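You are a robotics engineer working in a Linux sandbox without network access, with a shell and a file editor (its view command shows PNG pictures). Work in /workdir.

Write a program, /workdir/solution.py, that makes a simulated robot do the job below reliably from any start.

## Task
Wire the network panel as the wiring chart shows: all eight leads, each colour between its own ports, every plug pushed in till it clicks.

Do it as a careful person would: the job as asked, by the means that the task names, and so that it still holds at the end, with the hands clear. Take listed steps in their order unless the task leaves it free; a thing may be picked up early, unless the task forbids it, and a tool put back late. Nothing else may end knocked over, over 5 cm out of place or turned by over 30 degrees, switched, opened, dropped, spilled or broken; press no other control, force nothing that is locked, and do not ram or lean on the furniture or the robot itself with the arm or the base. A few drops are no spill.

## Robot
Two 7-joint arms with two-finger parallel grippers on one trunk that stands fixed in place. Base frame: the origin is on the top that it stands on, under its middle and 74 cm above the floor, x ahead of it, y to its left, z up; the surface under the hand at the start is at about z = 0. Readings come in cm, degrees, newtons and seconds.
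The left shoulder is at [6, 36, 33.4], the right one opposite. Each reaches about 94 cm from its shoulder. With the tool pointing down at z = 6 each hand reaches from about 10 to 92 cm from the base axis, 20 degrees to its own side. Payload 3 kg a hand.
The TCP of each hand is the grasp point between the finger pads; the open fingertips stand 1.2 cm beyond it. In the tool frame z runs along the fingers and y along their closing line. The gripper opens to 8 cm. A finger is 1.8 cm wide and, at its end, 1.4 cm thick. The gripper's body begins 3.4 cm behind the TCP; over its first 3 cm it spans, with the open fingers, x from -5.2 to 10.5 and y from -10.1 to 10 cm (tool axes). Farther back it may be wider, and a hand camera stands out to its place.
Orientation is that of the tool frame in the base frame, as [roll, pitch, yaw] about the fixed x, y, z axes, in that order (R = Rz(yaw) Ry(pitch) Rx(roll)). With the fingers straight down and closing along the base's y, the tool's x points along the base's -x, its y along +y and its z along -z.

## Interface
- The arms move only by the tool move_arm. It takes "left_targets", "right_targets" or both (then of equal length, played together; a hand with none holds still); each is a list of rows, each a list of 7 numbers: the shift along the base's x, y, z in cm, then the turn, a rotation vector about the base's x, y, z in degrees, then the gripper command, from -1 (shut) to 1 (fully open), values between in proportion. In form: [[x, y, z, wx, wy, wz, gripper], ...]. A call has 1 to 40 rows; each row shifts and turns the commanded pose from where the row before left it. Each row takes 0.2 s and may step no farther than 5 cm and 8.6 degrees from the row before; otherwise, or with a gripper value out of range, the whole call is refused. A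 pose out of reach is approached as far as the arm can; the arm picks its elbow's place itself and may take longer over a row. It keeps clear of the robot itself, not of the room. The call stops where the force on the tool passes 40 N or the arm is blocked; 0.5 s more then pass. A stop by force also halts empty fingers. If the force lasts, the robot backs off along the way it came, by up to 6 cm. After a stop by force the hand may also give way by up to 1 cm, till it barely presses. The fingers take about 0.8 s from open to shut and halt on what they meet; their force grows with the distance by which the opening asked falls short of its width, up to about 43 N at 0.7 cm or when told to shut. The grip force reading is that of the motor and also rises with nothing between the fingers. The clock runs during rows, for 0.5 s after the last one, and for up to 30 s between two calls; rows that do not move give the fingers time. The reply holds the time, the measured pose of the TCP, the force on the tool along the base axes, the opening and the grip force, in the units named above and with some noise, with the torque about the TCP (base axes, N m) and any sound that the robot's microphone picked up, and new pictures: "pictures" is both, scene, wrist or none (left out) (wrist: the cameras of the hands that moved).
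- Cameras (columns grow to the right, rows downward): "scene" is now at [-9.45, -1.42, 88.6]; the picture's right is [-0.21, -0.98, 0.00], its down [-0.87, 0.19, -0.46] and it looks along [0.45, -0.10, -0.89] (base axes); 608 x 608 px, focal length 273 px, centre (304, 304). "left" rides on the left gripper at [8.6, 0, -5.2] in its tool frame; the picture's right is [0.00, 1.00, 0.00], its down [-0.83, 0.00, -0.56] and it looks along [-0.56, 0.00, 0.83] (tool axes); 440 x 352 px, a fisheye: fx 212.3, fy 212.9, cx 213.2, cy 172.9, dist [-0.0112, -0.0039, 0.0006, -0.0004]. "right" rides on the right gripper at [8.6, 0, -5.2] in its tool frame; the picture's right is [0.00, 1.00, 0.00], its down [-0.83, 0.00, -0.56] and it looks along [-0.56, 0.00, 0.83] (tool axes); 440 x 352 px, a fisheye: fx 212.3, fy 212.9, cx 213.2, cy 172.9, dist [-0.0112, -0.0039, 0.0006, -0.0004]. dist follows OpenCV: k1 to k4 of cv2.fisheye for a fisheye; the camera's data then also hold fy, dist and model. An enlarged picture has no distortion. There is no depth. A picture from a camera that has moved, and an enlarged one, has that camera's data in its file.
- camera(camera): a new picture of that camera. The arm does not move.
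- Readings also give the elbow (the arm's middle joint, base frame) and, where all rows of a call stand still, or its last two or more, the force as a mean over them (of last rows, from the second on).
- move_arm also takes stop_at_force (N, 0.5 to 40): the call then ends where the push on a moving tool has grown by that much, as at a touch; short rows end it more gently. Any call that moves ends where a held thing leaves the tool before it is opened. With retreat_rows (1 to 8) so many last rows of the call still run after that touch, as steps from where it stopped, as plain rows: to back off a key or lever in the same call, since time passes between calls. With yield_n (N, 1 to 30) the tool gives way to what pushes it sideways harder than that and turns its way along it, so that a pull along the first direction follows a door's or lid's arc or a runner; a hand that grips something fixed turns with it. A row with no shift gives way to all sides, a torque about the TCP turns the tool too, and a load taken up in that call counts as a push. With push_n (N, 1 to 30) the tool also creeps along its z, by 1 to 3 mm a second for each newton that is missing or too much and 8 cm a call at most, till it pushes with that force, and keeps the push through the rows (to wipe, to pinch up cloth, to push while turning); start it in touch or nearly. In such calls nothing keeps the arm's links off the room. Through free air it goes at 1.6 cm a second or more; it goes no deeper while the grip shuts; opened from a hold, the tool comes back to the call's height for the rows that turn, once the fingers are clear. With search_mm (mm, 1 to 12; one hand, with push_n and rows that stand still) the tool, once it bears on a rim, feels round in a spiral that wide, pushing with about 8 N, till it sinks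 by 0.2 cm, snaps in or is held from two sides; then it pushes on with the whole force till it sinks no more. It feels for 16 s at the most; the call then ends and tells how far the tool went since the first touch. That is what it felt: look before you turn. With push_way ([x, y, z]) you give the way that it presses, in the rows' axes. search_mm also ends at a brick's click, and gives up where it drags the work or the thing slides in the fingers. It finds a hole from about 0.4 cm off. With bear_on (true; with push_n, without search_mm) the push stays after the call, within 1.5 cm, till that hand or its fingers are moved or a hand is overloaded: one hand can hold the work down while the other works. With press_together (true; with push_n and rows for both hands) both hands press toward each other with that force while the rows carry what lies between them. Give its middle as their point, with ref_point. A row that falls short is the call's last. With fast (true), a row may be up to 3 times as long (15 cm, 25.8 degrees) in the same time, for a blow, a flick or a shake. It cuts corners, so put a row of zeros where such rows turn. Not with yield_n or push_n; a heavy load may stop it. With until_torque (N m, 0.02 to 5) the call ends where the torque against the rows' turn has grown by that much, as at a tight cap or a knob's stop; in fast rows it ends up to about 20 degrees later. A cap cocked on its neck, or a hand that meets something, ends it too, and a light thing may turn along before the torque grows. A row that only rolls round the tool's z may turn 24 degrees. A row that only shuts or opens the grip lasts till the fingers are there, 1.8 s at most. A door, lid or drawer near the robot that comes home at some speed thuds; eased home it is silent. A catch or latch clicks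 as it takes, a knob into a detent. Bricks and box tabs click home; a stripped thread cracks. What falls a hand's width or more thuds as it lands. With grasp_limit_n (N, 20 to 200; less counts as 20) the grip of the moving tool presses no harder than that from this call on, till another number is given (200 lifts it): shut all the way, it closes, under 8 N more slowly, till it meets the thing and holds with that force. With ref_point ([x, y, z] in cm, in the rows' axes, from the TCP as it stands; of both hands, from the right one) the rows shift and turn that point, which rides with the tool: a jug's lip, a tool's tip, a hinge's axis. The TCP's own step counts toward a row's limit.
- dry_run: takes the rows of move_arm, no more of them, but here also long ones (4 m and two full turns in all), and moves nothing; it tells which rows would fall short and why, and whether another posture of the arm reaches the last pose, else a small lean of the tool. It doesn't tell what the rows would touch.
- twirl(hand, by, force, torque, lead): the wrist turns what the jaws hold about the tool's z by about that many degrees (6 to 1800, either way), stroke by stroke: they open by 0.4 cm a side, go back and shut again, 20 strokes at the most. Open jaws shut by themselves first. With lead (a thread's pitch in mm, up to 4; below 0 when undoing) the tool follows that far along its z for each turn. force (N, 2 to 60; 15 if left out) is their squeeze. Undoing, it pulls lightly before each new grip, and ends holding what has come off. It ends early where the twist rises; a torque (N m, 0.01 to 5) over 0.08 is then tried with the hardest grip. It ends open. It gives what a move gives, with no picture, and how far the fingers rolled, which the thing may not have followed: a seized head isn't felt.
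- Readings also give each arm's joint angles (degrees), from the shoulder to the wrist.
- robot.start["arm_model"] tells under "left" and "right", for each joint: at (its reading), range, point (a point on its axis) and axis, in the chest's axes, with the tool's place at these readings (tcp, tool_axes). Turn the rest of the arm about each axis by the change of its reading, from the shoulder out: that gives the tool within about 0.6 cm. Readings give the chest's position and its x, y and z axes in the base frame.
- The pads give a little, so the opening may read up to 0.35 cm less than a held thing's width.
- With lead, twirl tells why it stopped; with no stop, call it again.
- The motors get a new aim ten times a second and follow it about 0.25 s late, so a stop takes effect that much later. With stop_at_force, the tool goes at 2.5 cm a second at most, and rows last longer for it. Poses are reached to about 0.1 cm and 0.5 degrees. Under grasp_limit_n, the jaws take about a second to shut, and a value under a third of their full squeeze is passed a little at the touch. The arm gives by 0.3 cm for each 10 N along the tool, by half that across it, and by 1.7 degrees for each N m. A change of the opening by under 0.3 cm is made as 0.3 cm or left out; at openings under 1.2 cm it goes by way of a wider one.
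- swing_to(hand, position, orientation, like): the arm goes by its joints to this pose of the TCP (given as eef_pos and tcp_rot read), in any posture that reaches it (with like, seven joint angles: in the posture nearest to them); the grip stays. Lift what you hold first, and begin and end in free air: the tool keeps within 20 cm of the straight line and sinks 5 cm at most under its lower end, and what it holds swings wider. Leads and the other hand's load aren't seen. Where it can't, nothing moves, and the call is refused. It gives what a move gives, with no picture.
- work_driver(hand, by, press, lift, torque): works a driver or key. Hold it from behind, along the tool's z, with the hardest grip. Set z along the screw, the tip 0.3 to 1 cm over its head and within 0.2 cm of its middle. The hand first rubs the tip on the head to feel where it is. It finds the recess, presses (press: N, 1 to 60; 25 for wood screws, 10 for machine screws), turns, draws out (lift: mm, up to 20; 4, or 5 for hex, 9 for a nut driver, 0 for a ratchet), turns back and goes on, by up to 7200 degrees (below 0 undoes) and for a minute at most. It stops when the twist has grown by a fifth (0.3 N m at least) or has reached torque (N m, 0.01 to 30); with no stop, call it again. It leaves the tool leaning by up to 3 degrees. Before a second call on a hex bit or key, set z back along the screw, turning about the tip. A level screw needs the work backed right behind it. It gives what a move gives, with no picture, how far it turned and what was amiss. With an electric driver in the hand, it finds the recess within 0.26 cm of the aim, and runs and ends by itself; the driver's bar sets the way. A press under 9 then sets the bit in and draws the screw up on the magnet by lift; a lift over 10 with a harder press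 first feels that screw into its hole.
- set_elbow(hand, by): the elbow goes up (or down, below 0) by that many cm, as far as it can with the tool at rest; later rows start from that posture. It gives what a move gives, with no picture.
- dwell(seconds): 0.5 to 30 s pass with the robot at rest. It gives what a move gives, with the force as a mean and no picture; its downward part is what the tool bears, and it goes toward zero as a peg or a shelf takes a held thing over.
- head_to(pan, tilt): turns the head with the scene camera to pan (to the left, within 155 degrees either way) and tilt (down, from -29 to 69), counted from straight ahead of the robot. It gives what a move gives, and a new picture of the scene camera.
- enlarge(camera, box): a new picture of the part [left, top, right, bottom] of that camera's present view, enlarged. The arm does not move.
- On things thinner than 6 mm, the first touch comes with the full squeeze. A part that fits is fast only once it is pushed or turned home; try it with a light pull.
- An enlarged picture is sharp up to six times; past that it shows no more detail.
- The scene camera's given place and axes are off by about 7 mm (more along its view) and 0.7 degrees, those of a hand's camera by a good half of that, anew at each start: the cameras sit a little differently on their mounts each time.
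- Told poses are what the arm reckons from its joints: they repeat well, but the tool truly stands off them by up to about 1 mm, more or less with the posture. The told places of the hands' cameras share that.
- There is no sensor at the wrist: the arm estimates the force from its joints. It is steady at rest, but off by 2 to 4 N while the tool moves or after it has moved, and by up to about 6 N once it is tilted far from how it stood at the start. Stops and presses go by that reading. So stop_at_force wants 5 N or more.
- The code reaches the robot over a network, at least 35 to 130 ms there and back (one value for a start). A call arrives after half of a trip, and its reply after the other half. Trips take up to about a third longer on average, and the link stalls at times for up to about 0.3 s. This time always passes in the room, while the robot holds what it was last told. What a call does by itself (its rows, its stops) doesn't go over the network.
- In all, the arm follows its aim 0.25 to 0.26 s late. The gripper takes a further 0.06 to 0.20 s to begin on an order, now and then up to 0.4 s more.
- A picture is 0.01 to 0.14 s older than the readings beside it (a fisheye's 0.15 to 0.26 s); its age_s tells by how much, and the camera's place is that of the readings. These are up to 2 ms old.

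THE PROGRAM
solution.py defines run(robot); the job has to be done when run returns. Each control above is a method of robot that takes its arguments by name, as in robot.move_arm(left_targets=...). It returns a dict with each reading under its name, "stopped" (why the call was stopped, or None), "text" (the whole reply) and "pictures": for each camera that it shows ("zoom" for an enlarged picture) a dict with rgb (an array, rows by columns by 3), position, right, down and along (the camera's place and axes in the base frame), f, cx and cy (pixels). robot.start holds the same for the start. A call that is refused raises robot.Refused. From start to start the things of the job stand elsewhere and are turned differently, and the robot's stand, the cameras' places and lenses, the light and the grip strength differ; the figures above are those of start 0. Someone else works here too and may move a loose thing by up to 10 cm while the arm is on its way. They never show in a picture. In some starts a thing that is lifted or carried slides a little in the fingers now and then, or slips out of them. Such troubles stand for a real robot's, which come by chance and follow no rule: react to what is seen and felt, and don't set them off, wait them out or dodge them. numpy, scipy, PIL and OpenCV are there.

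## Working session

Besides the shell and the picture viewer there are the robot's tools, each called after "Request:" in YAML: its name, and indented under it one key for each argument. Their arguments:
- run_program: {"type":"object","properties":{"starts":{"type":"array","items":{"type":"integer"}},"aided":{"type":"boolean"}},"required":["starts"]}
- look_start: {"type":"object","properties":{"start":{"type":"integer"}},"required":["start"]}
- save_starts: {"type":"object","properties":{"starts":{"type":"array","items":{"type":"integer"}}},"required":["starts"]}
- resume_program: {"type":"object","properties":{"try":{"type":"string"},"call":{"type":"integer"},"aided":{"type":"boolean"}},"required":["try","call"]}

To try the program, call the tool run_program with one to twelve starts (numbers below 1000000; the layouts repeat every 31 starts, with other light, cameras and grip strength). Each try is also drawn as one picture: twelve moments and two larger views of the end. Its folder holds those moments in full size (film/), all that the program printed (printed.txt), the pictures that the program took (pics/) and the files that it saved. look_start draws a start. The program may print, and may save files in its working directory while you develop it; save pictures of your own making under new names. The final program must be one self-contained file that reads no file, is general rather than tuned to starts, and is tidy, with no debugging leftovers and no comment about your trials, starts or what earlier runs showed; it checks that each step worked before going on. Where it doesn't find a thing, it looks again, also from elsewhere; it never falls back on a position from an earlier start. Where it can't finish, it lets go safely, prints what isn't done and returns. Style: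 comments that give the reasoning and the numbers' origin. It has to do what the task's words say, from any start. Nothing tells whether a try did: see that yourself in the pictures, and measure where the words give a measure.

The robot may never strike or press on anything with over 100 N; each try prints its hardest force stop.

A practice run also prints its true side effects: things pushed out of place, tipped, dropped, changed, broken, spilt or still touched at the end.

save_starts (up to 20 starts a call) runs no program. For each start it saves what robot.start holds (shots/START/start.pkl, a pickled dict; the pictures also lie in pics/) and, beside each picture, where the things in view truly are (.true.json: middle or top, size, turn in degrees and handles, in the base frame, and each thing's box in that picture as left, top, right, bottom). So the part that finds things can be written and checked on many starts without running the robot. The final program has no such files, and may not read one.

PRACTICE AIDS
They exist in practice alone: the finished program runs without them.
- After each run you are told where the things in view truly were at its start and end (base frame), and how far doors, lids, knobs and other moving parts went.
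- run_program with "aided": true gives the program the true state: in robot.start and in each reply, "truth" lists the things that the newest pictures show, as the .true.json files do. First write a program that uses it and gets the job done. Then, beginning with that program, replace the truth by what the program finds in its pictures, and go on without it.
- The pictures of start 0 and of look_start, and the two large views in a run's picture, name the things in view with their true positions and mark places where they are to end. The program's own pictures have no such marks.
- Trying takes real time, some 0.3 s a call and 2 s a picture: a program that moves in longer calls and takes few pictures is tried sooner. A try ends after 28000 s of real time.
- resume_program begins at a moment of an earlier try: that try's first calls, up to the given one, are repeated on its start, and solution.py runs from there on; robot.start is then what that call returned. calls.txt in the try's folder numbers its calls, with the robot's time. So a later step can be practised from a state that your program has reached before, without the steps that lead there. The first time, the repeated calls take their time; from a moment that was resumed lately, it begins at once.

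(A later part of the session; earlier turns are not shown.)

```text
[762s c497]    press 20  off [-0.06 -0.01] depth 0.96 [-0.2  0.1 -0.5] SNAP
[775s c501] swing right [-137   38  122  139  -35   68  -84] [ -12  -20   -9  141   -4   58 -109]
[775s c503]  panel [0.04 0.04] 0.0 chart [24.3  3.7]
[775s c503] == SUPPLY D left power 0
[775s c503] == DOORBELL POWER right power -55
[786s c514]  gripped left power lean 0 skew 15 [47.2 39.5  1.6] moved [0.  0.1] 1.05 [(0.89, 0.0)]
[786s c515] no reach <genexpr> {'left': [39.0, 39.0, 42.0]} 
[804s c525]  hang right [-0.2 -0.5 16.2] ax[-4.  1.] hd-11 [(1, 0.76, 0.84, 0.06)] [0.76]
[804s c526]  plan c0.3 hd-108 roll-16 gap12  
[811s c530]   shut 1.08
[813s c532]   grip right [ 0.27 -0.02 -2.03] 0.83
[830s c543]  hang left [-0.6  0.8  6.6] ax[-5. -8.] hd-0 [(1, 0.82, 0.8, 0.06)] [0.82]
[830s c544]  plan c0.2 hd107 roll12 gap10  
[837s c548]   shut 1.11
[840s c550]   grip left [ 0.57 -0.   -2.18] 0.81
[842s c551] elbow left [ 49 -37 -60 152 -15  52 -85] [  14  -21  -24  152   14   52 -107] [-0.02 -0.02 -0.02] clock: 841.7
[842s c552] joints stage right [ 14 -21 -24] [35 28 23]
[846s c553] joints port right [36  4  4] [10 18 15]
[846s c554]   grip right [ 0.33 -0.08 -1.99] 0.85
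[846s c555]   port [-0.07 -0.01]
[850s c557]    press 20  off [-0.02 -0.03] depth 0.5 [-0.1 -0.1 -0.2] 
[852s c558]    press 28  off [-0.02 -0.01] depth 0.99 [0.3 0.2 0.4] SNAP
[863s c562] joints port left [30 33  8] [-19 -19  -2]
[863s c563]   grip left [ 0.51 -0.16 -2.2 ] 0.82
[863s c564]   port [-0.18 -0.06]
[867s c566]    press 20  off [0.06 0.03] depth 0.94 [-0.1 -0.2 -0.1] SNAP
[875s c571]  panel [ 0.03 -0.02] 0.0 chart [24.3  3.6]
all eight leads are plugged in
[875s c571] wall 2362 {'move_arm': 1762, 'enlarge': 352, 'dry_run': 55, 'swing_to': 21, 'dwell': 95, 'set_elbow': 34}

start 193: the program ran to its end; ended at 840 s after 542 calls; force stops 0; side effects: none; picture: runs/050_start193/film.png
truly, at the start (base frame, cm): yellow network lead middle [39.2, 11.6, 0.2]; yellow network plug middle [26.8, 11.8, 0.7], turned -91.0 degrees; yellow network plug middle [51.6, 11.4, 0.7], turned -91.0 degrees; white usb lead middle [30.5, 16.3, 0.2]; white usb plug middle [18.4, 15.2, 0.5], turned -84.0 degrees; white usb plug middle [42.7, 17.5, 0.5], turned -84.0 degrees; black power lead middle [31.7, 22.1, 0.2]; black power plug middle [19.4, 22.8, 0.6], turned -93.0 degrees; black power plug middle [43.8, 21.4, 0.6], turned -93.0 degrees; black power lead middle [38.8, 26.8, 0.2]; black power plug middle [26.6, 28.2, 0.6], turned -97.0 degrees; black power plug middle [50.9, 25.3, 0.6], turned -97.0 degrees; blue network lead middle [34.8, -38.3, 0.2]; blue network plug middle [47.1, -37.8, 0.7], turned -88.0 degrees; green network lead middle [46.8, -39.6, 0.2]; green network plug middle [34.6, -41.3, 0.7], turned -81.0 degrees
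truly, at the end (base frame, cm): yellow network lead middle [35.0, -3.4, 9.0]; yellow network plug middle [31.7, -10.6, 4.5], turned 96.0 degrees; yellow network plug middle [41.3, 3.7, 4.5], turned -83.0 degrees; white usb lead middle [29.0, -2.6, 10.9]; white usb plug middle [31.3, -7.3, 4.7], turned 96.0 degrees; white usb plug middle [30.3, 0.7, 4.7], turned -83.0 degrees; black power lead middle [37.4, -21.1, 7.9]; black power plug middle [33.7, -26.8, 4.7], turned 130.0 degrees; black power plug middle [43.6, -14.4, 4.7], turned -63.0 degrees; black power lead middle [36.2, -12.0, 8.8]; black power plug middle [32.1, -14.0, 4.8], turned 130.0 degrees; black power plug middle [43.1, -10.9, 4.7], turned -68.0 degrees; blue network lead middle [37.5, -23.1, 7.4]; blue network plug middle [32.5, -17.4, 4.5], turned 97.0 degrees; blue network plug middle [45.2, -29.1, 4.5], turned -83.0 degrees; green network lead middle [31.2, -26.6, 10.4]
 hd7 [(1, 0.75, 0.83, 0.04)] [0.75]
[674s c430]  plan c0.7 hd126 roll16 gap12  
[682s c434]   shut 1.09
[684s c436]   grip left [ 0.25 -0.16 -2.04] 0.77
[701s c447]  hang right [-0.6  0.4 16.7] ax[-8.  7.] hd16 [(1, 0.75, 0.79, 0.02)] [0.75]
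[701s c448]  plan c0.2 hd-107 roll-12 gap9  
[708s c452]   shut 1.12
[710s c454]   grip right [ 0.21  0.09 -1.93] 0.73
[710s c455] joints stage left [ 13 -21  -8] [29 14 22]
[715s c456] joints port left [25 28 14] [16 -3 11]
[715s c457]   grip left [ 0.43  0.02 -2.04] 0.77
[715s c458]   port [-0.06  0.03]
[719s c460]    press 20  off [-0.08  0.01] depth 0.98 [-0.3  0.1  0.3] SNAP
[729s c464] joints port right [-14 -20  -7] [16 16 13]
[729s c465]   grip right [ 0.05  0.12 -1.9 ] 0.8
[729s c466]   port [0.04 0.04]
[733s c468]    press 20  off [ 0.03 -0.  ] depth 0.97 [-0.3  0.3  0.1] SNAP
[740s c473]  panel [-0.03 -0.01] -0.0 chart [21.  -1.6]
[740s c473] == SUPPLY D left power 55
[740s c473] == DOORBELL POWER right power -55
[751s c484]  gripped right power lean 0 skew -15 [ 47.1 -52.9   1.5] moved [0.2 0.3] 1.06 [(0.53, 0.26), (0.34, 0.12)]
[751s c485] no reach <genexpr> {'right': [39.0, -52.0, 42.0]} 
[768s c495]  hang left [0.2 0.7 5.5] ax[-7. -0.] hd0 [(1, 0.8, 0.83, 0.04)] [0.8]
[768s c496]  plan c0.2 hd90 roll16 gap13  
[774s c500]   shut 1.09
[777s c502]   grip left [ 0.35 -0.09 -1.98] 0.78
[794s c513]  hang right [-0.8 -0.2 16.4] ax[-4.  7.] hd-6 [(1, 0.74, 0.8, 0.03)] [0.74]
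[794s c514]  plan c0.4 hd-125 roll-16 gap8  
[801s c518]   shut 1.09
[804s c520]   grip right [ 0.09  0.09 -1.91] 0.78
[806s c521] elbow right [  4  19  48 118  -1  34 -41] [ 21  15  31 118  10  34 -48] [ 0.01 -0.01  0.02] clock: 805.5
[806s c522] joints stage right [  7 -21  -2] [21 15 31]
[810s c523] joints port right [27 18 24] [ 1 12  5]
[810s c524]   grip right [ 0.13  0.09 -1.87] 0.82
[810s c525]   port [-0.02  0.07]
[814s c527]    press 20  off [ 0.07 -0.02] depth 0.56 [ 0.2  0.3 -0. ] 
[816s c528]    press 28  off [ 0.09 -0.  ] depth 0.93 [-0.1  0.4  0. ] SNAP
[825s c532] joints port left [14 43 40] [-19 -19  -2]
[825s c533]   grip left [ 0.19 -0.05 -1.91] 0.8
[825s c534]   port [-0.1  -0.12]
[829s c536]    press 20  off [0.15 0.05] depth 0.49 [1.1 0.5 0.1] 
[831s c537]    press 28  off [0.17 0.03] depth 0.89 [ 0.5  0.2 -0. ] SNAP
[840s c542]  panel [-0.05  0.03] -0.0 chart [21.  -1.8]
all eight leads are plugged in
[840s c542] wall 2311 {'move_arm': 1781, 'enlarge': 301, 'dry_run': 40, 'dwell': 68, 'set_elbow': 32, 'swing_to': 44}

start 196: the program ran to its end; ended at 837 s after 542 calls; force stops 0; side effects: none; picture: runs/050_start196/film.png
truly, at the start (base frame, cm): yellow network lead middle [37.8, 11.3, 0.2]; yellow network plug middle [25.5, 12.4, 0.7], turned -95.0 degrees; yellow network plug middle [50.1, 10.1, 0.7], turned -95.0 degrees; white usb lead middle [36.0, 16.5, 0.2]; white usb plug middle [23.8, 16.4, 0.5], turned -89.0 degrees; white usb plug middle [48.2, 16.9, 0.5], turned -88.0 degrees; black power lead middle [42.4, 20.8, 0.2]; black power plug middle [30.1, 20.6, 0.6], turned -89.0 degrees; black power plug middle [54.6, 20.6, 0.6], turned -90.0 degrees; black power lead middle [33.1, 28.0, 0.2];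 black power plug middle [20.9, 27.0, 0.6], turned -85.0 degrees; black power plug middle [45.2, 29.0, 0.6], turned -85.0 degrees; blue network lead middle [40.1, -36.9, 0.2]; blue network plug middle [27.7, -37.6, 0.7], turned -87.0 degrees; blue network plug middle [52.5, -36.3, 0.7], turned -87.0 degrees; green network lead middle [39.1, -43.0, 0.3]
truly, at the end (base frame, cm): yellow network lead middle [34.3, -4.0, 9.0]; yellow network plug middle [30.1, -10.8, 4.5], turned 90.0 degrees; yellow network plug middle [41.4, 2.3, 4.6], turned -89.0 degrees; white usb lead middle [28.1, -2.5, 10.8]; white usb plug middle [30.1, -7.4, 4.7], turned 89.0 degrees; white usb plug middle [30.1, 0.7, 4.8], turned -90.0 degrees; black power lead middle [34.3, -11.5, 9.2]; black power plug middle [30.1, -14.2, 4.7], turned 122.0 degrees; black power plug middle [41.3, -12.4, 4.7], turned -126.0 degrees; black power lead middle [33.8, -20.9, 9.4]; black power plug middle [30.1, -27.1, 4.7], turned 122.0 degrees; black power plug middle [41.2, -16.0, 4.7], turned -125.0 degrees; blue network lead middle [34.2, -24.4, 8.9]; blue network plug middle [30.1, -17.6, 4.5], turned 90.0 degrees; blue network plug middle [41.2, -30.7, 4.5], turned -90.0 degrees; green network lead middle [27.9, -26.3, 10.6]
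c421] no reach <genexpr> {'right': [35.0, -44.0, 42.0]} 
[669s c431]  hang left [ 0.2 -0.1  6.1] ax[-1. -3.] hd-11 [(1, 0.76, 0.83, 0.02)] [0.76]
[669s c432]  plan c0.6 hd125 roll16 gap12  
[676s c436]   shut 1.11
[679s c438]   grip left [ 0.27  0.07 -1.81] 0.76
[695s c449]  hang right [-0.7  0.1 16.5] ax[-8.  7.] hd-8 [(1, 0.72, 0.78, 0.04)] [0.72]
[695s c450]  plan c0.2 hd-88 roll-12 gap10  
[702s c454]   shut 1.11
[704s c456]   grip right [ 0.25  0.04 -1.92] 0.8
[705s c457] elbow right [ -3  21  55 118  -7  34 -36] [  4  19  48 118  -1  34 -41] [-0.01 -0.   -0.07] clock: 705.4
[705s c458] joints stage left [  4 -21   1] [ 4 19 48]
[710s c459] joints port left [18 31 23] [-11  -9  40]
[710s c460]   grip left [ 0.47  0.01 -1.82] 0.75
[710s c461]   port [-0.06 -0.04]
[714s c463]    press 20  off [-0.11  0.03] depth 0.87 [-0.9 -0.7 -0.2] SNAP
[726s c467] joints port right [-23 -19   1] [-4 25 36]
[726s c468]   grip right [ 0.37  0.06 -1.94] 0.79
[726s c469]   port [-0.03 -0.03]
[730s c471]    press 20  off [-0.13 -0.01] depth 1.0 [-0.  -0.1 -0.2] SNAP
[737s c476]  panel [-0.04  0.  ] -0.0 chart [26.   7.5]
[737s c476] == SUPPLY D left power 0
[737s c476] == DOORBELL POWER right power 0
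[748s c487]  gripped right power lean 0 skew 0 [ 36.8 -56.2   1.6] moved [-0.2 -0. ] 1.05 [(0.86, 0.0)]
[766s c497]  hang left [0.3 0.7 6.3] ax[-2. -1.] hd-5 [(1, 0.76, 0.85, 0.02)] [0.76]
[766s c498]  plan c0.4 hd126 roll16 gap12  
[774s c502]   shut 1.11
[776s c504]   grip left [ 0.33  0.09 -1.92] 0.78
[793s c515]  hang right [-1.   0.2 16.5] ax[-6.  8.] hd-11 [(1, 0.73, 0.8, 0.05)] [0.73]
[793s c516]  plan c0.2 hd-88 roll-12 gap10  
[799s c520]   shut 1.11
[802s c522]   grip right [ 0.13  0.   -1.99] 0.81
[803s c523] elbow right [ -9  25  62 118 -16  35 -30] [  5  18  47 119   0  33 -41] [ 0.03  0.04 -0.01] clock: 803.3
[803s c524] joints stage right [ -3 -21   9] [ 5 18 47]
[809s c525] joints port right [20 20 32] [-11  13  22]
[809s c526]   grip right [ 0.13  0.05 -2.04] 0.82
[809s c527]   port [-0.05  0.03]
[813s c529]    press 20  off [0.01 0.01] depth 1.0 [-0.3 -0.3  0. ] SNAP
[824s c533] joints port left [19 60 45] [-38 -20  16]
[824s c534]   grip left [ 0.19  0.   -1.84] 0.8
[824s c535]   port [-0.07 -0.01]
[828s c537]    press 20  off [0.25 0.  ] depth 0.87 [-0.2  0.1  0.2] SNAP
[836s c542]  panel [-0.02 -0.01] -0.0 chart [26.   7.5]
all eight leads are plugged in
[836s c542] wall 2200 {'move_arm': 1692, 'enlarge': 318, 'dry_run': 39, 'dwell': 68, 'set_elbow': 36}

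start 198: the program ran to its end; ended at 889 s after 555 calls; force stops 0; side effects: none; picture: runs/050_start198/film.png
truly, at the start (base frame, cm): yellow network lead middle [40.9, 22.9, 0.2]; yellow network plug middle [28.6, 22.2, 0.7], turned -85.0 degrees; yellow network plug middle [53.3, 24.2, 0.7], turned -85.0 degrees; white usb lead middle [31.1, 24.9, 0.2]; white usb plug middle [18.9, 21.6, 0.5], turned -80.0 degrees; white usb plug middle [42.9, 26.1, 0.5], turned -80.0 degrees; black power lead middle [40.7, 34.8, 0.4]; black power plug middle [29.1, 38.8, 0.6], turned -108.0 degrees; black power plug middle [52.3, 30.9, 0.6], turned -109.0 degrees; black power lead middle [37.3, 38.0, 0.2]; black power plug middle [26.0, 33.1, 0.6], turned -66.0 degrees; black power plug middle [48.5, 42.7, 0.6], turned -67.0 degrees; blue network lead middle [41.1, -25.8, 0.5]; blue network plug middle [28.7, -24.2, 0.7], turned -97.0 degrees; blue network plug middle [53.4, -28.3, 0.7], turned -105.0 degrees; green network lead middle [38.0, -26.4, 0.2]
truly, at the end (base frame, cm): yellow network lead middle [30.3, 7.7, 8.9]; yellow network plug middle [25.8, 1.3, 4.5], turned 87.0 degrees; yellow network plug middle [37.6, 13.8, 4.5], turned -92.0 degrees; white usb lead middle [23.2, 9.1, 10.0]; white usb plug middle [26.0, 4.6, 4.7], turned 86.0 degrees; white usb plug middle [26.3, 12.6, 4.7], turned -91.0 degrees; black power lead middle [29.1, -8.9, 9.5]; black power plug middle [36.7, -4.5, 4.7], turned 9.0 degrees; black power plug middle [25.0, -15.0, 4.7], turned -58.0 degrees; black power lead middle [29.7, 0.5, 9.3]; black power plug middle [25.6, -2.2, 4.7], turned 100.0 degrees; black power plug middle [36.8, -0.9, 4.7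], turned -146.0 degrees; blue network lead middle [29.3, -12.6, 8.8]; blue network plug middle [25.5, -5.6, 4.5], turned 88.0 degrees; blue network plug middle [36.0, -19.2, 4.5], turned -93.0 degrees; green network lead middle [22.6, -14.2, 10.4]
d17 [(1, 0.73, 0.83, 0.03)] [0.73]
[704s c439]  plan c0.7 hd126 roll20 gap11  
[712s c443]   shut 1.12
[714s c445]   grip left [ 0.29  0.   -2.07] 0.8
[731s c456]  hang right [-0.9  0.1 16.5] ax[-6.  6.] hd-25 [(1, 0.69, 0.77, 0.04)] [0.69]
[731s c457]  plan c0.3 hd-107 roll-16 gap9  
[738s c461]   shut 1.12
[741s c463]   grip right [ 0.25 -0.01 -1.95] 0.78
[741s c464] joints stage left [ 13 -21 -23] [47 26 10]
[746s c465] joints port left [38 16 -4] [44 -3  4]
[746s c466]   grip left [ 0.37  0.04 -1.99] 0.81
[746s c467]   port [-0.08  0.02]
[750s c469]    press 20  off [-0.02  0.01] depth 0.95 [ 0.1 -0.1 -0.1] SNAP
[762s c473] joints port right [ -1 -20 -20] [40 25  3]
[762s c474]   grip right [ 0.11 -0.   -1.94] 0.79
[762s c475]   port [ 0.05 -0.01]
[766s c477]    press 20  off [0.06 0.01] depth 0.04 [ 0.2  0.2 -0.2] 
[769s c478]    press 20 search off [-0.25  0.02] depth 0.56 [-0.1 -0.1 -0.1] 
[772s c479]    press 28  off [-0.21  0.05] depth 0.96 [ 0.1 -0.6 -0.2] SNAP
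[779s c484]  panel [0.01 0.  ] -0.0 chart [30.   3.5]
[779s c484] == SUPPLY D left power 0
[779s c484] == DOORBELL POWER right power 0
[790s c492]  gripped right power lean 0 skew 0 [ 41.3 -45.6   1.4] moved [0.1 0. ] 1.04 [(0.79, 0.0)]
[790s c493] no reach <genexpr> {'right': [33.0, -44.0, 42.0]} 
[817s c510]  hang left [0.3 0.5 6.3] ax[-1. -1.] hd3 [(1, 0.54, 0.82, 0.13), (1, 0.76, 0.84, 0.02)] [0.76]
[817s c511]  plan c0.5 hd126 roll16 gap11  
[825s c515]   shut 1.12
[828s c517]   grip left [ 0.25 -0.   -2.01] 0.8
[845s c528]  hang right [-1.   0.4 16.7] ax[-9.  7.] hd-26 [(1, 0.66, 0.78, 0.04)] [0.66]
[845s c529]  plan c0.2 hd-88 roll-12 gap10  
[852s c533]   shut 1.12
[854s c535]   grip right [ 0.15 -0.05 -1.89] 0.75
[856s c536] elbow right [ 22  31  38 100 -11  39 -29] [ 29  29  30 100  -4  38 -33] [-0.06 -0.02 -0.06] clock: 855.5
[856s c537] joints stage right [ 11 -21 -21] [29 29 30]
[861s c538] joints port right [39  2 12] [ 9 12 18]
[861s c539]   grip right [ 0.09  0.03 -1.87] 0.8
[861s c540]   port [0.   0.01]
[865s c542]    press 20  off [-0.02  0.01] depth 0.94 [-0.1 -0.1 -0.1] SNAP
[876s c546] joints port left [36 31 14] [-26 -19   4]
[876s c547]   grip left [ 0.33  0.04 -1.94] 0.79
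[876s c548]   port [-0.11 -0.03]
[881s c550]    press 20  off [ 0.05 -0.02] depth 0.91 [-0.1  0.  -0.1] SNAP
[889s c555]  panel [-0.02 -0.03] -0.0 chart [30.2  3.4]
all eight leads are plugged in
[889s c555] wall 2358 {'move_arm': 1827, 'enlarge': 332, 'dry_run': 54, 'dwell': 80, 'set_elbow': 34}

start 199: the program ran to its end; ended at 1123 s after 734 calls; force stops 0; side effects: none; picture: runs/050_start199/film.png
truly, at the start (base frame, cm): yellow network lead middle [33.2, 10.6, 0.2]; yellow network plug middle [20.8, 11.0, 0.7], turned -92.0 degrees; yellow network plug middle [45.6, 10.2, 0.7], turned -92.0 degrees; white usb lead middle [33.0, 16.1, 0.2]; white usb plug middle [20.8, 16.1, 0.5], turned -90.0 degrees; white usb plug middle [45.2, 16.1, 0.5], turned -90.0 degrees; black power lead middle [32.9, 25.4, 0.2]; black power plug middle [21.8, 30.7, 0.6], turned -115.0 degrees; black power plug middle [43.9, 20.1, 0.6], turned -116.0 degrees; black power lead middle [42.3, 18.2, 0.2]; black power plug middle [30.9, 23.0, 0.6], turned -106.0 degrees; black power plug middle [53.9, 14.6, 0.6], turned -112.0 degrees; blue network lead middle [34.5, -37.7, 0.2]; blue network plug middle [22.1, -38.4, 0.7], turned -87.0 degrees; blue network plug middle [46.9, -37.1, 0.7], turned -87.0 degrees; green network lead middle [36.6, -44.8, 0.3]
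truly, at the end (base frame, cm): yellow network lead middle [24.0, -2.7, 8.9]; yellow network plug middle [30.5, 4.2, 4.5], turned 96.0 degrees; yellow network plug middle [20.5, -9.7, 4.5], turned -85.0 degrees; white usb lead middle [17.2, -1.8, 10.1]; white usb plug middle [20.2, -6.4, 4.7], turned 95.0 degrees; white usb plug middle [19.4, 1.6, 4.7], turned -85.0 degrees; black power lead middle [24.9, -10.7, 9.7]; black power plug middle [20.7, -13.2, 4.7], turned 128.0 degrees; black power plug middle [31.8, -10.4, 4.7], turned -95.0 degrees; black power lead middle [24.7, -20.9, 6.0]; black power plug middle [21.9, -26.0, 4.7], turned 97.0 degrees; black power plug middle [32.1, -13.9, 4.7], turned -130.0 degrees; blue network lead middle [26.8, -21.5, 6.7]; blue network plug middle [21.1, -16.6, 4.5], turned 96.0 degrees; blue network plug middle [33.3, -28.6, 4.5], turned -85.0 degrees; green network lead middle [21.0, -27.0, 6.5]
2, 0.02)] [0.81]
[952s c621]  plan c0.5 hd125 roll16 gap12  
[959s c625]   shut 1.1
[962s c627]   grip left [ 0.31  0.03 -1.96] 0.81
[979s c638]  hang right [-0.9  0.2 16.5] ax[-8.  7.] hd19 [(1, 0.68, 0.81, 0.05)] [0.68]
[979s c639]  plan c0.2 hd-107 roll-12 gap9 rise1 
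[989s c644]   shut 1.1
[992s c646]   grip right [ 0.17  0.04 -1.99] 0.77
[994s c647] elbow right [ -6  25  60 118 -15  34 -30] [ 15  16  38 118   5  33 -43] [-0.02  0.01 -0.04] clock: 993.6
[994s c648] joints stage left [ 18 -24 -14] [15 16 38]
[998s c649] joints port left [42 17  4] [  6 -16  28]
[998s c650]   grip left [ 0.43  0.06 -1.92] 0.76
[998s c651]   port [-0.15 -0.04]
[1002s c653]    press 20  off [ 0.05 -0.01] depth 0.93 [-0.2 -0.2  0.4] SNAP
[1014s c657] joints port right [ -3 -20 -18] [13 14 28]
[1014s c658]   grip right [ 0.05  0.05 -1.97] 0.79
[1014s c659]   port [-0.06  0.01]
[1018s c661]    press 20  off [0.02 0.03] depth 0.91 [ 0.2 -0.   0.1] SNAP
[1025s c666]  panel [-0.03  0.03] -0.2 chart [22.  -2.2]
[1025s c666] == SUPPLY D left power 55
[1025s c666] == DOORBELL POWER right power -55
[1036s c677]  gripped right power lean 0 skew -30 [ 38.1 -46.6   1.6] moved [-0.4  0. ] 1.06 [(0.85, 0.0)]
[1036s c678] no reach <genexpr> {'right': [30.0, -45.0, 42.0]} 
[1053s c688]  hang left [ 0.2 -0.3  5.8] ax[-6. -2.] hd2 [(1, 0.83, 0.83, 0.03)] [0.83]
[1053s c689]  plan c0.3 hd89 roll16 gap13  
[1059s c693]   shut 1.1
[1061s c695]   grip left [ 0.13  0.04 -1.9 ] 0.79
[1079s c706]  hang right [-0.6 -0.  16.2] ax[-4. 11.] hd-19 [(1, 0.66, 0.81, 0.07)] [0.66]
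[1079s c707]  plan c0.2 hd-106 roll-12 gap10 rise1 
[1089s c712]   shut 1.1
[1092s c714]   grip right [-0.05  0.03 -1.91] 0.75
[1094s c715] elbow right [ 10  17  43 118   2  34 -41] [ 39  13  14 118  16  35 -51] [-0.01  0.01 -0.  ] clock: 1093.5
[1094s c716] joints stage right [ 15 -23 -12] [39 13 14]
[1098s c717] joints port right [37  9 25] [ 31  -3 -20]
[1098s c718]   grip right [ 0.03  0.06 -1.97] 0.81
[1098s c719]   port [-0.02  0.08]
[1102s c721]    press 20  off [0.02 0.01] depth 0.91 [-0.3 -0.   0.2] SNAP
[1111s c725] joints port left [21 34 41] [ -2 -21 -19]
[1111s c726]   grip left [ 0.37  0.08 -1.93] 0.81
[1111s c727]   port [-0.06 -0.04]
[1115s c729]    press 20  off [-0.14 -0.03] depth 0.92 [-0.4  0.2 -0.1] SNAP
[1123s c734]  panel [-0.04  0.05] -0.0 chart [22.  -2.1]
all eight leads are plugged in
[1123s c734] wall 2971 {'move_arm': 2268, 'enlarge': 395, 'swing_to': 26, 'dry_run': 61, 'dwell': 132, 'set_elbow': 39}

start 200: the program ran to its end; ended at 1204 s after 778 calls; force stops 0; side effects: none; picture: runs/050_start200/film.png
truly, at the start (base frame, cm): yellow network lead middle [30.3, 7.9, 0.2]; yellow network plug middle [18.0, 9.6, 0.7], turned -96.0 degrees; yellow network plug middle [42.7, 7.0, 0.7], turned -96.0 degrees; white usb lead middle [43.0, 10.4, 0.2]; white usb plug middle [30.8, 10.3, 0.5], turned -90.0 degrees; white usb plug middle [55.1, 10.5, 0.5], turned -90.0 degrees; black power lead middle [42.8, 15.1, 0.2]; black power plug middle [30.6, 15.2, 0.6], turned -90.0 degrees; black power plug middle [55.0, 15.0, 0.6], turned -90.0 degrees; black power lead middle [25.7, 19.7, 0.2]; black power plug middle [13.7, 17.2, 0.6], turned -78.0 degrees; black power plug middle [37.6, 22.2, 0.6], turned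 -78.0 degrees; blue network lead middle [36.8, -40.8, 0.2]; blue network plug middle [24.4, -40.4, 0.7], turned -92.0 degrees; blue network plug middle [49.2, -41.2, 0.7], turned -92.0 degrees; green network lead middle [34.3, -47.9, 0.2]
truly, at the end (base frame, cm): yellow network lead middle [29.1, -7.0, 9.1]; yellow network plug middle [24.3, -13.4, 4.6], turned 86.0 degrees; yellow network plug middle [36.3, -1.0, 4.5], turned -93.0 degrees; white usb lead middle [21.7, -5.1, 10.6]; white usb plug middle [25.0, -1.9, 4.8], turned 87.0 degrees; white usb plug middle [24.5, -10.1, 4.7], turned -93.0 degrees; black power lead middle [27.4, -24.9, 6.8]; black power plug middle [35.1, -19.2, 4.7], turned 122.0 degrees; black power plug middle [23.2, -29.6, 4.7], turned -165.0 degrees; black power lead middle [28.5, -14.4, 9.4]; black power plug middle [24.1, -16.8, 4.7], turned 106.0 degrees; black power plug middle [35.3, -15.7, 4.7], turned -129.0 degrees; blue network lead middle [27.9, -27.1, 8.4]; blue network plug middle [23.8, -20.2, 4.5], turned 87.0 degrees; blue network plug middle [34.2, -34.0, 4.5], turned -94.0 degrees; green network lead middle [21.2, -29.4, 7.3]
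  0.04] depth 0.81 [ 0.6 -0.4  0. ] SNAP
[990s c633]  panel [-0.   -0.01] 0.0 chart [24.5  0.4]
[990s c633] == SUPPLY D left power 0
[990s c633] == DOORBELL POWER right power 0
[1002s c644]  gripped right power lean 0 skew -30 [ 37.8 -53.2   1.5] moved [-0.4 -0.1] 1.06 [(0.79, 0.0)]
[1002s c645] no reach <genexpr> {'right': [30.0, -50.0, 42.0]} 
[1019s c655]  hang left [ 0.7 -0.7  5.9] ax[-0.  4.] hd6 [(1, 0.73, 0.82, 0.02)] [0.73]
[1019s c656]  twist 0 > 60 cost 1.7
[1033s c665]  hang left [0.8 0.2 5.8] ax[-4.  2.] hd-8 [(1, 0.77, 0.82, 0.04)] [0.77]
[1033s c666]  plan c0.2 hd91 roll16 gap6  
[1042s c670]   shut 0.0
black lead: the fingers closed to 0.0 cm
[1050s c677]  holds {'right': ('power', False)}
[1066s c688]  hang left [ 0.  -1.6  5.3] ax[-1.  4.] hd23 [(1, 0.72, 0.82, 0.03)] [0.72]
[1066s c689]  plan c1.5 hd91 roll20 gap10  
[1073s c693]   shut 0.0
black lead: the fingers closed to 0.0 cm
[1081s c700]  holds {'right': ('power', False)}
[1088s c703] swing right [-56 -21  94 103  32  70 -61] [ 38   3  10 105   8  64 -45]
[1099s c711]  hang left [-1.6 -4.4  4.7] ax[-3.  2.] hd15 [(1, 0.7, 0.83, 0.02)] [0.7]
[1099s c712]  plan c0.4 hd91 roll16 gap9  
[1107s c716]   shut 1.03
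[1110s c718]   grip left [ 1.35  0.01 -2.21] 0.66
black lead: the plug sits badly in the fingers
[1111s c721]  holds {'right': ('power', False), 'left': ('power', False)}
[1128s c732]  hang right [-1.2 -1.  16.1] ax[-11.  31.] hd-6 [(1, 0.74, 0.84, 0.05)] [0.74]
[1128s c733]  plan c0.0 hd-88 roll-4 gap15 rise3 
[1138s c738]   shut 1.1
[1141s c740]   grip right [ 0.33  0.01 -2.15] 0.8
[1156s c751]  hang left [-0.8 -0.4  4.2] ax[  9. -24.] hd6 [(1, 0.82, 0.83, 0.04)] [0.82]
[1156s c752]  plan c0.1 hd95 roll-12 gap14 rise3 
[1167s c757]   shut 1.1
[1170s c759]   grip left [ 0.39  0.01 -2.21] 0.77
[1170s c760] joints stage right [-119   38  125] [32 10 18]
[1176s c761] joints port right [-78 -23 138] [ 19   3 -10]
[1176s c762]   grip right [ 0.37 -0.04 -2.13] 0.85
[1176s c763]   port [-0.27 -0.01]
[1180s c765]    press 20  off [0.26 0.03] depth 0.77 [0.1 0.2 0.2] SNAP
[1191s c769] joints port left [-96 -56 140] [ -9 -20 -12]
[1191s c770]   grip left [ 0.17 -0.13 -2.21] 0.8
[1191s c771]   port [ 0.02 -0.05]
[1195s c773]    press 20  off [-0.15 -0.01] depth 0.93 [ 0.6 -1.8  0.5] SNAP
[1204s c778]  panel [0.02 0.03] 0.0 chart [24.5  0.4]
all eight leads are plugged in
[1204s c778] wall 3027 {'move_arm': 2284, 'enlarge': 411, 'dry_run': 74, 'swing_to': 45, 'dwell': 110, 'set_elbow': 34}

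start 201: the program ran to its end; ended at 896 s after 572 calls; force stops 0; side effects: none; picture: runs/050_start201/film.png
truly, at the start (base frame, cm): yellow network lead middle [36.9, 10.8, 0.2]; yellow network plug middle [24.4, 10.7, 0.7], turned -90.0 degrees; yellow network plug middle [49.2, 10.8, 0.7], turned -90.0 degrees; white usb lead middle [42.6, 18.5, 0.2]; white usb plug middle [30.8, 16.9, 0.5], turned -76.0 degrees; white usb plug middle [54.5, 22.7, 0.5], turned -76.0 degrees; black power lead middle [35.1, 20.8, 0.2]; black power plug middle [22.9, 21.0, 0.6], turned -91.0 degrees; black power plug middle [47.3, 20.6, 0.6], turned -91.0 degrees; black power lead middle [31.3, 27.8, 0.2]; black power plug middle [19.1, 26.2, 0.6], turned -83.0 degrees; black power plug middle [43.4, 29.4, 0.6], turned -83.0 degrees; blue network lead middle [41.1, -36.6, 0.2]; blue network plug middle [28.7, -36.4, 0.7], turned -91.0 degrees; blue network plug middle [53.5, -36.9, 0.7], turned -91.0 degrees; green network lead middle [37.4, -41.9, 0.2]
truly, at the end (base frame, cm): yellow network lead middle [34.3, -2.4, 9.0]; yellow network plug middle [30.5, -9.3, 4.5], turned 92.0 degrees; yellow network plug middle [41.1, 4.2, 4.5], turned -87.0 degrees; white usb lead middle [28.1, -1.4, 10.2]; white usb plug middle [30.4, -6.0, 4.7], turned 92.0 degrees; white usb plug middle [30.0, 2.1, 4.7], turned -88.0 degrees; black power lead middle [34.7, -19.3, 9.4]; black power plug middle [31.3, -25.6, 4.7], turned 126.0 degrees; black power plug middle [41.9, -14.0, 4.7], turned -123.0 degrees; black power lead middle [34.8, -9.8, 9.2]; black power plug middle [30.7, -12.8, 4.7], turned 125.0 degrees; black power plug middle [41.8, -10.4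, 4.7], turned -123.0 degrees; blue network lead middle [35.3, -22.9, 8.9]; blue network plug middle [30.9, -16.2, 4.5], turned 93.0 degrees; blue network plug middle [42.6, -28.7, 4.5], turned -88.0 degrees; green network lead middle [29.0, -25.0, 10.6]
 -0.03 -1.98] 0.8
[730s c472] joints stage left [ 12 -21  -9] [-73 -28 118]
[735s c473] joints port left [26 27 14] [-28  -9  58]
[735s c474]   grip left [ 0.43 -0.01 -1.88] 0.73
[735s c475]   port [0.01 0.02]
[739s c477]    press 20  off [-0.08  0.03] depth 0.94 [-0.1 -0.5  0.1] SNAP
[751s c481] joints port right [-14 -19  -7] [-15  34  49]
[751s c482]   grip right [ 0.37 -0.01 -1.97] 0.78
[751s c483]   port [-0.07  0.05]
[755s c485]    press 20  off [-0.18 -0.04] depth 1.0 [-0.  -0.6 -0.2] SNAP
[762s c490]  panel [-0.02 -0.01] 0.0 chart [24. -1.]
[762s c490] == SUPPLY D left power 0
[762s c490] == DOORBELL POWER right power 0
[774s c501]  gripped right None lean 0 skew 0 [ 35.  -55.6   1.3] moved [-1.5 -0.8] 0.26 [(0.99, 0.0), (0.98, 0.0)]
[789s c506]  laid out
[804s c515]  gripped right power lean 0 skew 0 [ 52.9 -51.8   1.5] moved [-0.1  1.2] 1.04 [(0.92, 0.0)]
[821s c526]  hang left [ 1.7 -0.7  6.7] ax[-1. -5.] hd3 [(1, 0.69, 0.74, 0.03)] [0.69]
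[821s c527]  plan c0.4 hd107 roll16 gap12  
[829s c531]   shut 1.13
[831s c533]   grip left [ 0.27  0.15 -1.84] 0.76
[847s c541]   text: right hand out of reach, approached as far as the arm can: row 6 (row 6: the arm would meet the other arm; short by 0.6 cm and 4.0 degrees)
[847s c541] short see_hanging right [51.4 14.6 32.7] [-6.4  0.1 -0. ] [ -0.   0. -40.] [ -2 -28  16 140  -1  68 -78] [ 78  10 -29 113  28  44 -58]
[849s c544]  hang right [-0.6 -0.8 17. ] ax[-4.  4.] hd0 [(1, 0.75, 0.76, 0.04)] [0.75]
[849s c545]  plan c0.4 hd-89 roll-12 gap10  
[855s c549]   shut 1.1
[858s c551]   grip right [ 0.45 -0.01 -2.04] 0.79
[859s c552] elbow right [ 79  17 -30 115  34  40 -63] [ 79  17 -30 115  34  40 -63] [ 0.02 -0.05 -0.03] clock: 858.6
[859s c553] joints stage right [  4 -21  -1] [ 79  17 -30]
[864s c554] joints port right [27 17 25] [ 132  -30 -120]
[864s c555]   grip right [ 0.37 -0.01 -2.06] 0.84
[864s c556]   port [-0.08  0.04]
[868s c558]    press 20  off [ 0.07 -0.  ] depth 0.96 [-0.2 -0.2 -0.1] SNAP
[880s c562] swing right [  93   39 -121  139   36   69 -141] [ -12  -20  -10  141   -4   58 -109]
[884s c563] joints port left [20 54 38] [-12 -20 -10]
[884s c564]   grip left [ 0.25 -0.   -1.81] 0.81
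[884s c565]   port [-0.12 -0.02]
[888s c567]    press 20  off [ 0.12 -0.01] depth 0.91 [-0.3 -0.   0.1] SNAP
[896s c572]  panel [ 0.02 -0.03] 0.0 chart [24. -1.]
all eight leads are plugged in
[896s c572] wall 2334 {'move_arm': 1794, 'enlarge': 338, 'dry_run': 37, 'dwell': 78, 'set_elbow': 21, 'swing_to': 14}

start 203: the program ran to its end; ended at 849 s after 550 calls; force stops 0; side effects: none; picture: runs/050_start203/film.png
truly, at the start (base frame, cm): yellow network lead middle [36.7, 11.6, 0.2]; yellow network plug middle [24.3, 11.6, 0.7], turned -90.0 degrees; yellow network plug middle [49.1, 11.8, 0.7], turned -87.0 degrees; white usb lead middle [41.0, 16.6, 0.2]; white usb plug middle [28.7, 16.6, 0.5], turned -88.0 degrees; white usb plug middle [53.2, 16.3, 0.5], turned -91.0 degrees; black power lead middle [26.6, 21.9, 0.2]; black power plug middle [14.5, 23.3, 0.6], turned -96.0 degrees; black power plug middle [38.7, 20.5, 0.6], turned -96.0 degrees; black power lead middle [41.8, 27.4, 0.2]; black power plug middle [31.0, 33.2, 0.6], turned -118.0 degrees; black power plug middle [52.5, 21.6, 0.6], turned -118.0 degrees; blue network lead middle [45.3, -36.4, 0.2]; blue network plug middle [32.9, -35.2, 0.7], turned -96.0 degrees; blue network plug middle [57.6, -37.6, 0.7], turned -96.0 degrees; green network lead middle [35.9, -39.8, 0.2]
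truly, at the end (base frame, cm): yellow network lead middle [28.3, -2.1, 9.0]; yellow network plug middle [24.4, -9.0, 4.5], turned 91.0 degrees; yellow network plug middle [35.1, 4.4, 4.5], turned -88.0 degrees; white usb lead middle [22.1, -0.7, 10.8]; white usb plug middle [24.3, -5.6, 4.7], turned 91.0 degrees; white usb plug middle [24.0, 2.5, 4.7], turned -88.0 degrees; black power lead middle [28.5, -19.0, 9.4]; black power plug middle [24.9, -25.3, 4.7], turned 126.0 degrees; black power plug middle [35.7, -13.8, 4.7], turned -122.0 degrees; black power lead middle [28.6, -9.4, 9.2]; black power plug middle [24.5, -12.4, 4.7], turned 106.0 degrees; black power plug middle [35.6, -10.3, 4.7], turned -147.0 degrees; blue network lead middle [28.9, -22.5, 8.9]; blue network plug middle [36.2, -28.6, 4.5], turned 92.0 degrees; blue network plug middle [24.6, -15.9, 4.5], turned -88.0 degrees; green network lead middle [22.7, -24.7, 10.7]
5)] [0.75]
[701s c457]  plan c0.2 hd-88 roll-12 gap10  
[708s c461]   shut 1.1
[710s c463]   grip right [-0.05  0.02 -2.02] 0.78
[710s c464] joints stage left [  5 -21  -2] [37 15 15]
[715s c465] joints port left [26 22 17] [ 26 -10   5]
[715s c466]   grip left [ 0.15 -0.06 -1.91] 0.78
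[715s c467]   port [-0.02  0.01]
[719s c469]    press 20  off [-0.03 -0.  ] depth 0.96 [-0.1 -0.1  0. ] SNAP
[730s c473] joints port right [-17 -20  -5] [30 16  8]
[730s c474]   grip right [-0.07 -0.04 -2.  ] 0.78
[730s c475]   port [-0.05  0.  ]
[734s c477]    press 20  off [-0.01  0.02] depth 0.88 [-0.2  0.  -0.3] SNAP
[742s c482]  panel [ 0.03 -0.02] -0.0 chart [27.8 -1.2]
[742s c482] == SUPPLY D left power 0
[742s c482] == DOORBELL POWER right power 0
[752s c493]  gripped right power lean 0 skew -15 [ 45.6 -56.    1.5] moved [-0.6 -0.2] 1.06 [(0.86, 0.0)]
[752s c494] no reach <genexpr> {'right': [38.0, -54.0, 42.0]} 
[770s c504]  hang left [0.3 0.6 6.2] ax[-4.  1.] hd5 [(1, 0.77, 0.86, 0.03)] [0.77]
[770s c505]  plan c0.4 hd109 roll16 gap12  
[777s c509]   shut 1.1
[779s c511]   grip left [ 0.25 -0.03 -2.16] 0.8
[795s c519]   text: right hand out of reach, approached as far as the arm can: row 6 (row 6: the arm would meet the other arm; short by 0.6 cm and 4.0 degrees)
[795s c519] short see_hanging right [51.4 14.8 32.6] [-6.5  0.  -0. ] [ -0.   0. -40.] [ -5 -28  18 140   1  68 -79] [-104  -10  153  113   27   44  -58]
[796s c522]  hang right [-0.7  0.4 16.2] ax[-5. 10.] hd-10 [(1, 0.72, 0.76, 0.08)] [0.72]
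[796s c523]  plan c0.3 hd-125 roll-12 gap8  
[804s c527]   shut 1.09
[807s c529]   grip right [ 0.19  0.03 -1.85] 0.81
[807s c530] joints stage right [  2 -21   1] [-74 -28 119]
[813s c531] joints port right [23 13 34] [-69  48  78]
[813s c532]   grip right [ 0.27 -0.03 -1.9 ] 0.83
[813s c533]   port [-0.03 -0.06]
[817s c535]    press 20  off [0.02 0.04] depth 0.08 [-0.1 -0.1  0.2] 
[821s c536]    press 20 search off [-0.23 -0.01] depth 1.0 [ 0.2 -0.7  0. ] SNAP
[833s c540] swing right [-132   44  119  138  -40   71  -80] [ -12  -20   -9  141   -4   58 -108]
[837s c541] joints port left [17 50 44] [-12 -20  -9]
[837s c542]   grip left [-0.11 -0.06 -2.15] 0.82
[837s c543]   port [-0.24 -0.02]
[840s c545]    press 20  off [-0.1  -0.01] depth 0.96 [-0.2 -0.1 -0.1] SNAP
[849s c550]  panel [ 0.   -0.06] 0.2 chart [27.8 -1.1]
all eight leads are plugged in
[849s c550] wall 2375 {'move_arm': 1833, 'enlarge': 327, 'swing_to': 15, 'dry_run': 39, 'dwell': 80, 'set_elbow': 42}

start 205: the program ran to its end; ended at 1038 s after 655 calls; force stops 0; side effects: none; picture: runs/050_start205/film.png
truly, at the start (base frame, cm): yellow network lead middle [27.7, 23.6, 0.3]; yellow network plug middle [15.6, 23.6, 0.7], turned -95.0 degrees; yellow network plug middle [40.3, 21.2, 0.7], turned -95.0 degrees; white usb lead middle [43.1, 24.8, 0.2]; white usb plug middle [30.9, 24.7, 0.5], turned -89.0 degrees; white usb plug middle [55.2, 25.0, 0.5], turned -89.0 degrees; black power lead middle [48.0, 30.0, 0.7]; black power plug middle [35.8, 28.4, 0.6], turned -82.0 degrees; black power plug middle [60.0, 31.6, 0.6], turned -82.0 degrees; black power lead middle [41.7, 35.5, 0.2]; black power plug middle [30.5, 40.6, 0.6], turned -114.0 degrees; black power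 plug middle [52.7, 30.5, 0.6], turned -114.0 degrees; blue network lead middle [31.2, -26.9, 0.2]; blue network plug middle [18.8, -26.3, 0.7], turned -93.0 degrees; blue network plug middle [43.5, -27.5, 0.7], turned -93.0 degrees; green network lead middle [42.9, -31.7, 0.2]
truly, at the end (base frame, cm): yellow network lead middle [31.7, 6.0, 8.3]; yellow network plug middle [28.0, -0.2, 4.5], turned 90.0 degrees; yellow network plug middle [39.1, 13.0, 4.5], turned -89.0 degrees; white usb lead middle [25.5, 7.8, 10.5]; white usb plug middle [27.9, 11.2, 4.7], turned 91.0 degrees; white usb plug middle [28.0, 3.1, 4.8], turned -90.0 degrees; black power lead middle [32.3, -0.8, 7.7]; black power plug middle [39.2, -1.7, 4.7], turned 88.0 degrees; black power plug middle [28.0, -3.6, 4.7], turned -104.0 degrees; black power lead middle [32.4, -10.9, 7.9]; black power plug middle [39.3, -5.3, 4.7], turned 105.0 degrees; black power plug middle [28.1, -16.5, 4.7], turned -83.0 degrees; blue network lead middle [32.3, -13.3, 7.4]; blue network plug middle [28.0, -7.1, 4.5], turned 91.0 degrees; blue network plug middle [39.3, -20.1, 4.5], turned -89.0 degrees; green network lead middle [25.6, -15.9, 10.3]
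[21.8  0.8]
[845s c524] == MODEM POWER left power 55
[845s c524] == SUPPLY A right power -55
[856s c535]  gripped right power lean 0 skew 0 [ 43.2 -37.    1.5] moved [-0.1 -0.3] 1.05 [(0.85, 0.0)]
[856s c536] no reach <genexpr> {'right': [35.0, -36.0, 42.0]} 
[874s c546]  hang left [-0.5  0.1  6. ] ax[-6. -5.] hd-15 [(1, 0.73, 0.83, 0.02)] [0.73]
[874s c547]  plan c0.1 hd89 roll12 gap14  
[881s c551]   shut 1.13
[883s c553]   grip left [ 0.11  0.05 -1.93] 0.77
[900s c564]  hang right [-0.8  0.1 16.1] ax[-1. 11.] hd9 [(1, 0.68, 0.72, 0.06)] [0.68]
[900s c565]  plan c0.3 hd-124 roll-12 gap9  
[907s c569]   shut 1.09
[910s c571]   grip right [ 0.21 -0.03 -2.06] 0.74
[910s c572] joints stage left [  1 -20 -11] [37 27 20]
[914s c573] joints port left [26 10  5] [26 -1 17]
[914s c574]   grip left [ 0.03  0.12 -1.89] 0.82
[914s c575]   port [-0.03 -0.08]
[918s c577]    press 20  off [ 0.06 -0.  ] depth 0.79 [ 0.3  0.3 -0.2] SNAP
[928s c581] joints port right [-10 -20 -12] [24 18 18]
[928s c582]   grip right [ 0.23  0.05 -2.03] 0.81
[928s c583]   port [-0.01  0.01]
[932s c585]    press 20  off [-0.21 -0.05] depth 0.94 [ 0.3 -0.  -0.1] SNAP
[939s c590]  panel [-0.03 -0.02] 0.0 chart [21.7  0.8]
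[939s c590] == SUPPLY D left power 55
[939s c590] == DOORBELL POWER right power -55
[951s c601]  gripped right power lean 0 skew -15 [ 50.3 -42.5   1.5] moved [-0.3 -0.3] 1.05 [(0.77, 0.0)]
[971s c611]  hang left [-0.  0.  6.] ax[-3. -0.] hd11 [(1, 0.74, 0.84, 0.02)] [0.74]
[971s c612]  plan c0.6 hd90 roll20 gap13  
[978s c616]   shut 1.09
[980s c618]   grip left [ 0.27  0.06 -1.97] 0.8
[997s c629]  hang right [-0.5 -0.1 16.3] ax[-3.  9.] hd4 [(1, 0.69, 0.72, 0.03)] [0.69]
[997s c630]  plan c0.3 hd-106 roll-12 gap10  
[1005s c634]   shut 1.09
[1007s c636]   grip right [ 0.07 -0.03 -2.11] 0.7
[1007s c637] joints stage right [  4 -20 -14] [60 26 -5]
[1012s c638] joints port right [30  5 20] [ 58   9 -36]
[1012s c639]   grip right [ 0.19  0.02 -2.1 ] 0.82
[1012s c640]   port [0.   0.03]
[1016s c642]    press 20  off [-0.2  -0.06] depth 0.86 [ 0.2 -0.1 -0.2] SNAP
[1025s c646] joints port left [23 26 25] [ 18 -24 -38]
[1025s c647]   grip left [ 0.37  0.1  -1.96] 0.82
[1025s c648]   port [-0.08 -0.12]
[1029s c650]    press 20  off [-0.11  0.01] depth 0.95 [-0.3  0.  -0.3] SNAP
[1037s c655]  panel [-0.02  0.03] 0.0 chart [21.7  0.8]
all eight leads are plugged in
[1037s c655] wall 2813 {'move_arm': 2112, 'enlarge': 370, 'dry_run': 78, 'dwell': 118, 'set_elbow': 26, 'swing_to': 56}

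start 188: the program ran to its end; ended at 917 s after 581 calls; force stops 0; side effects: none; picture: runs/050_start188/film.png
truly, at the start (base frame, cm): yellow network lead middle [38.0, 16.5, 0.2]; yellow network plug middle [25.6, 17.4, 0.7], turned -94.0 degrees; yellow network plug middle [50.3, 15.6, 0.7], turned -94.0 degrees; white usb lead middle [37.1, 21.2, 0.2]; white usb plug middle [24.8, 21.9, 0.5], turned -93.0 degrees; white usb plug middle [49.2, 20.5, 0.5], turned -93.0 degrees; black power lead middle [44.4, 24.4, 0.2]; black power plug middle [32.3, 25.9, 0.6], turned -97.0 degrees; black power plug middle [56.5, 22.8, 0.6], turned -97.0 degrees; black power lead middle [33.1, 31.7, 0.2]; black power plug middle [20.8, 31.9, 0.6], turned -91.0 degrees; black power plug middle [45.2, 31.4, 0.6], turned -91.0 degrees; blue network lead middle [31.6, -31.0, 0.3]; blue network plug middle [19.6, -28.1, 0.7], turned -103.0 degrees; blue network plug middle [43.7, -33.8, 0.7], turned -103.0 degrees; green network lead middle [32.3, -36.4, 0.2]
truly, at the end (base frame, cm): yellow network lead middle [36.8, 1.8, 9.0]; yellow network plug middle [32.6, -4.9, 4.5], turned 89.0 degrees; yellow network plug middle [44.0, 8.0, 4.6], turned -90.0 degrees; white usb lead middle [30.7, 3.2, 10.7]; white usb plug middle [32.7, -1.6, 4.7], turned 89.0 degrees; white usb plug middle [32.8, 6.5, 4.7], turned -91.0 degrees; black power lead middle [36.3, -15.2, 9.5]; black power plug middle [32.4, -21.2, 4.8], turned 103.0 degrees; black power plug middle [43.7, -10.4, 4.7], turned -126.0 degrees; black power lead middle [36.8, -5.7, 9.1]; black power plug middle [32.5, -8.4, 4.7], turned 122.0 degrees; black power plug middle [43.8, -6.7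, 4.7], turned -126.0 degrees; blue network lead middle [36.4, -18.7, 9.0]; blue network plug middle [32.5, -11.8, 4.5], turned 90.0 degrees; blue network plug middle [43.4, -25.0, 4.5], turned -91.0 degrees; green network lead middle [30.2, -20.5, 10.7]
c0.6 hd126 roll16 gap12  
[693s c438]   shut 1.1
[696s c440]   grip left [ 0.07 -0.07 -2.13] 0.79
[714s c451]  hang right [-0.9  0.6 16.3] ax[-9.  8.] hd1 [(1, 0.71, 0.76, 0.02)] [0.71]
[714s c452]  plan c0.2 hd-88 roll-12 gap10  
[721s c456]   shut 1.13
[723s c458]   grip right [ 0.19  0.03 -1.77] 0.77
[723s c459] joints stage left [ -4 -21   0] [48 20  5]
[729s c460] joints port left [14 28 21] [35 -1 -2]
[729s c461]   grip left [ 0.05  0.06 -2.11] 0.8
[729s c462]   port [0.02 0.  ]
[733s c464]    press 20  off [ 0.04 -0.03] depth 0.89 [-0.1  0.1  0.1] SNAP
[744s c468] joints port right [-23 -19   1] [33 28  2]
[744s c469]   grip right [-0.09 -0.01 -1.78] 0.74
[744s c470]   port [0.02 0.02]
[749s c472]    press 20  off [0.09 0.01] depth 0.97 [ 0.   0.1 -0.1] SNAP
[756s c477]  panel [-0.02 -0.01] -0.0 chart [23.   1.5]
[756s c477] == SUPPLY D left power 0
[756s c477] == DOORBELL POWER right power 0
black lead: it does not lie where it seemed to
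[768s c486]  holds {}
black lead: it does not lie where it seemed to
[779s c495]  holds {}
[790s c503]  gripped right None lean 25 skew 0 [ 33.9 -49.2   1.7] moved [-0.1  0. ] 0.18 [(0.98, 0.0), (0.87, 0.03)]
[790s c504] no reach <genexpr> {'right': [34.0, -49.0, 42.0]} 
[803s c509]  laid out
black lead: it does not lie where it seemed to
[815s c519]  holds {}
[827s c527]  gripped right power lean 0 skew 0 [ 47.7 -42.2   1.6] moved [ 0. -0.] 1.03 [(0.63, 0.0)]
[845s c537]  hang left [0.7 1.1 6.6] ax[ 9. -1.] hd-17 [(1, 0.86, 0.81, 0.03)] [0.86]
[845s c538]  plan c0.4 hd90 roll-16 gap13  
[852s c542]   shut 1.1
[855s c544]   grip left [ 0.45 -0.05 -1.87] 0.78
[872s c555]  hang right [ 1.3 -0.9 16.2] ax[-2.  9.] hd7 [(1, 0.7, 0.71, 0.08)] [0.7]
[872s c556]  plan c0.2 hd-125 roll-12 gap9  
[879s c560]   shut 1.13
[882s c562]   grip right [ 0.33 -0.   -1.9 ] 0.77
[882s c563] joints stage right [-10 -21   7] [33 20 22]
[888s c564] joints port right [13 17 34] [14 17  4]
[888s c565]   grip right [ 0.15  0.01 -1.86] 0.82
[888s c566]   port [-0.07 -0.01]
[892s c568]    press 20  off [-0.08  0.  ] depth 0.95 [ 0.3  0.1 -0.2] SNAP
[904s c572] joints port left [14 54 42] [-13 -19  -8]
[904s c573]   grip left [ 0.43  0.04 -1.85] 0.79
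[904s c574]   port [-0.07 -0.01]
[908s c576]    press 20  off [ 0.01 -0.03] depth 0.87 [ 0.1 -0.4 -0. ] SNAP
[916s c581]  panel [-0.   -0.02] -0.0 chart [23.   1.5]
all eight leads are plugged in
[916s c581] wall 2314 {'move_arm': 1780, 'enlarge': 354, 'dry_run': 44, 'dwell': 69, 'set_elbow': 39}
```

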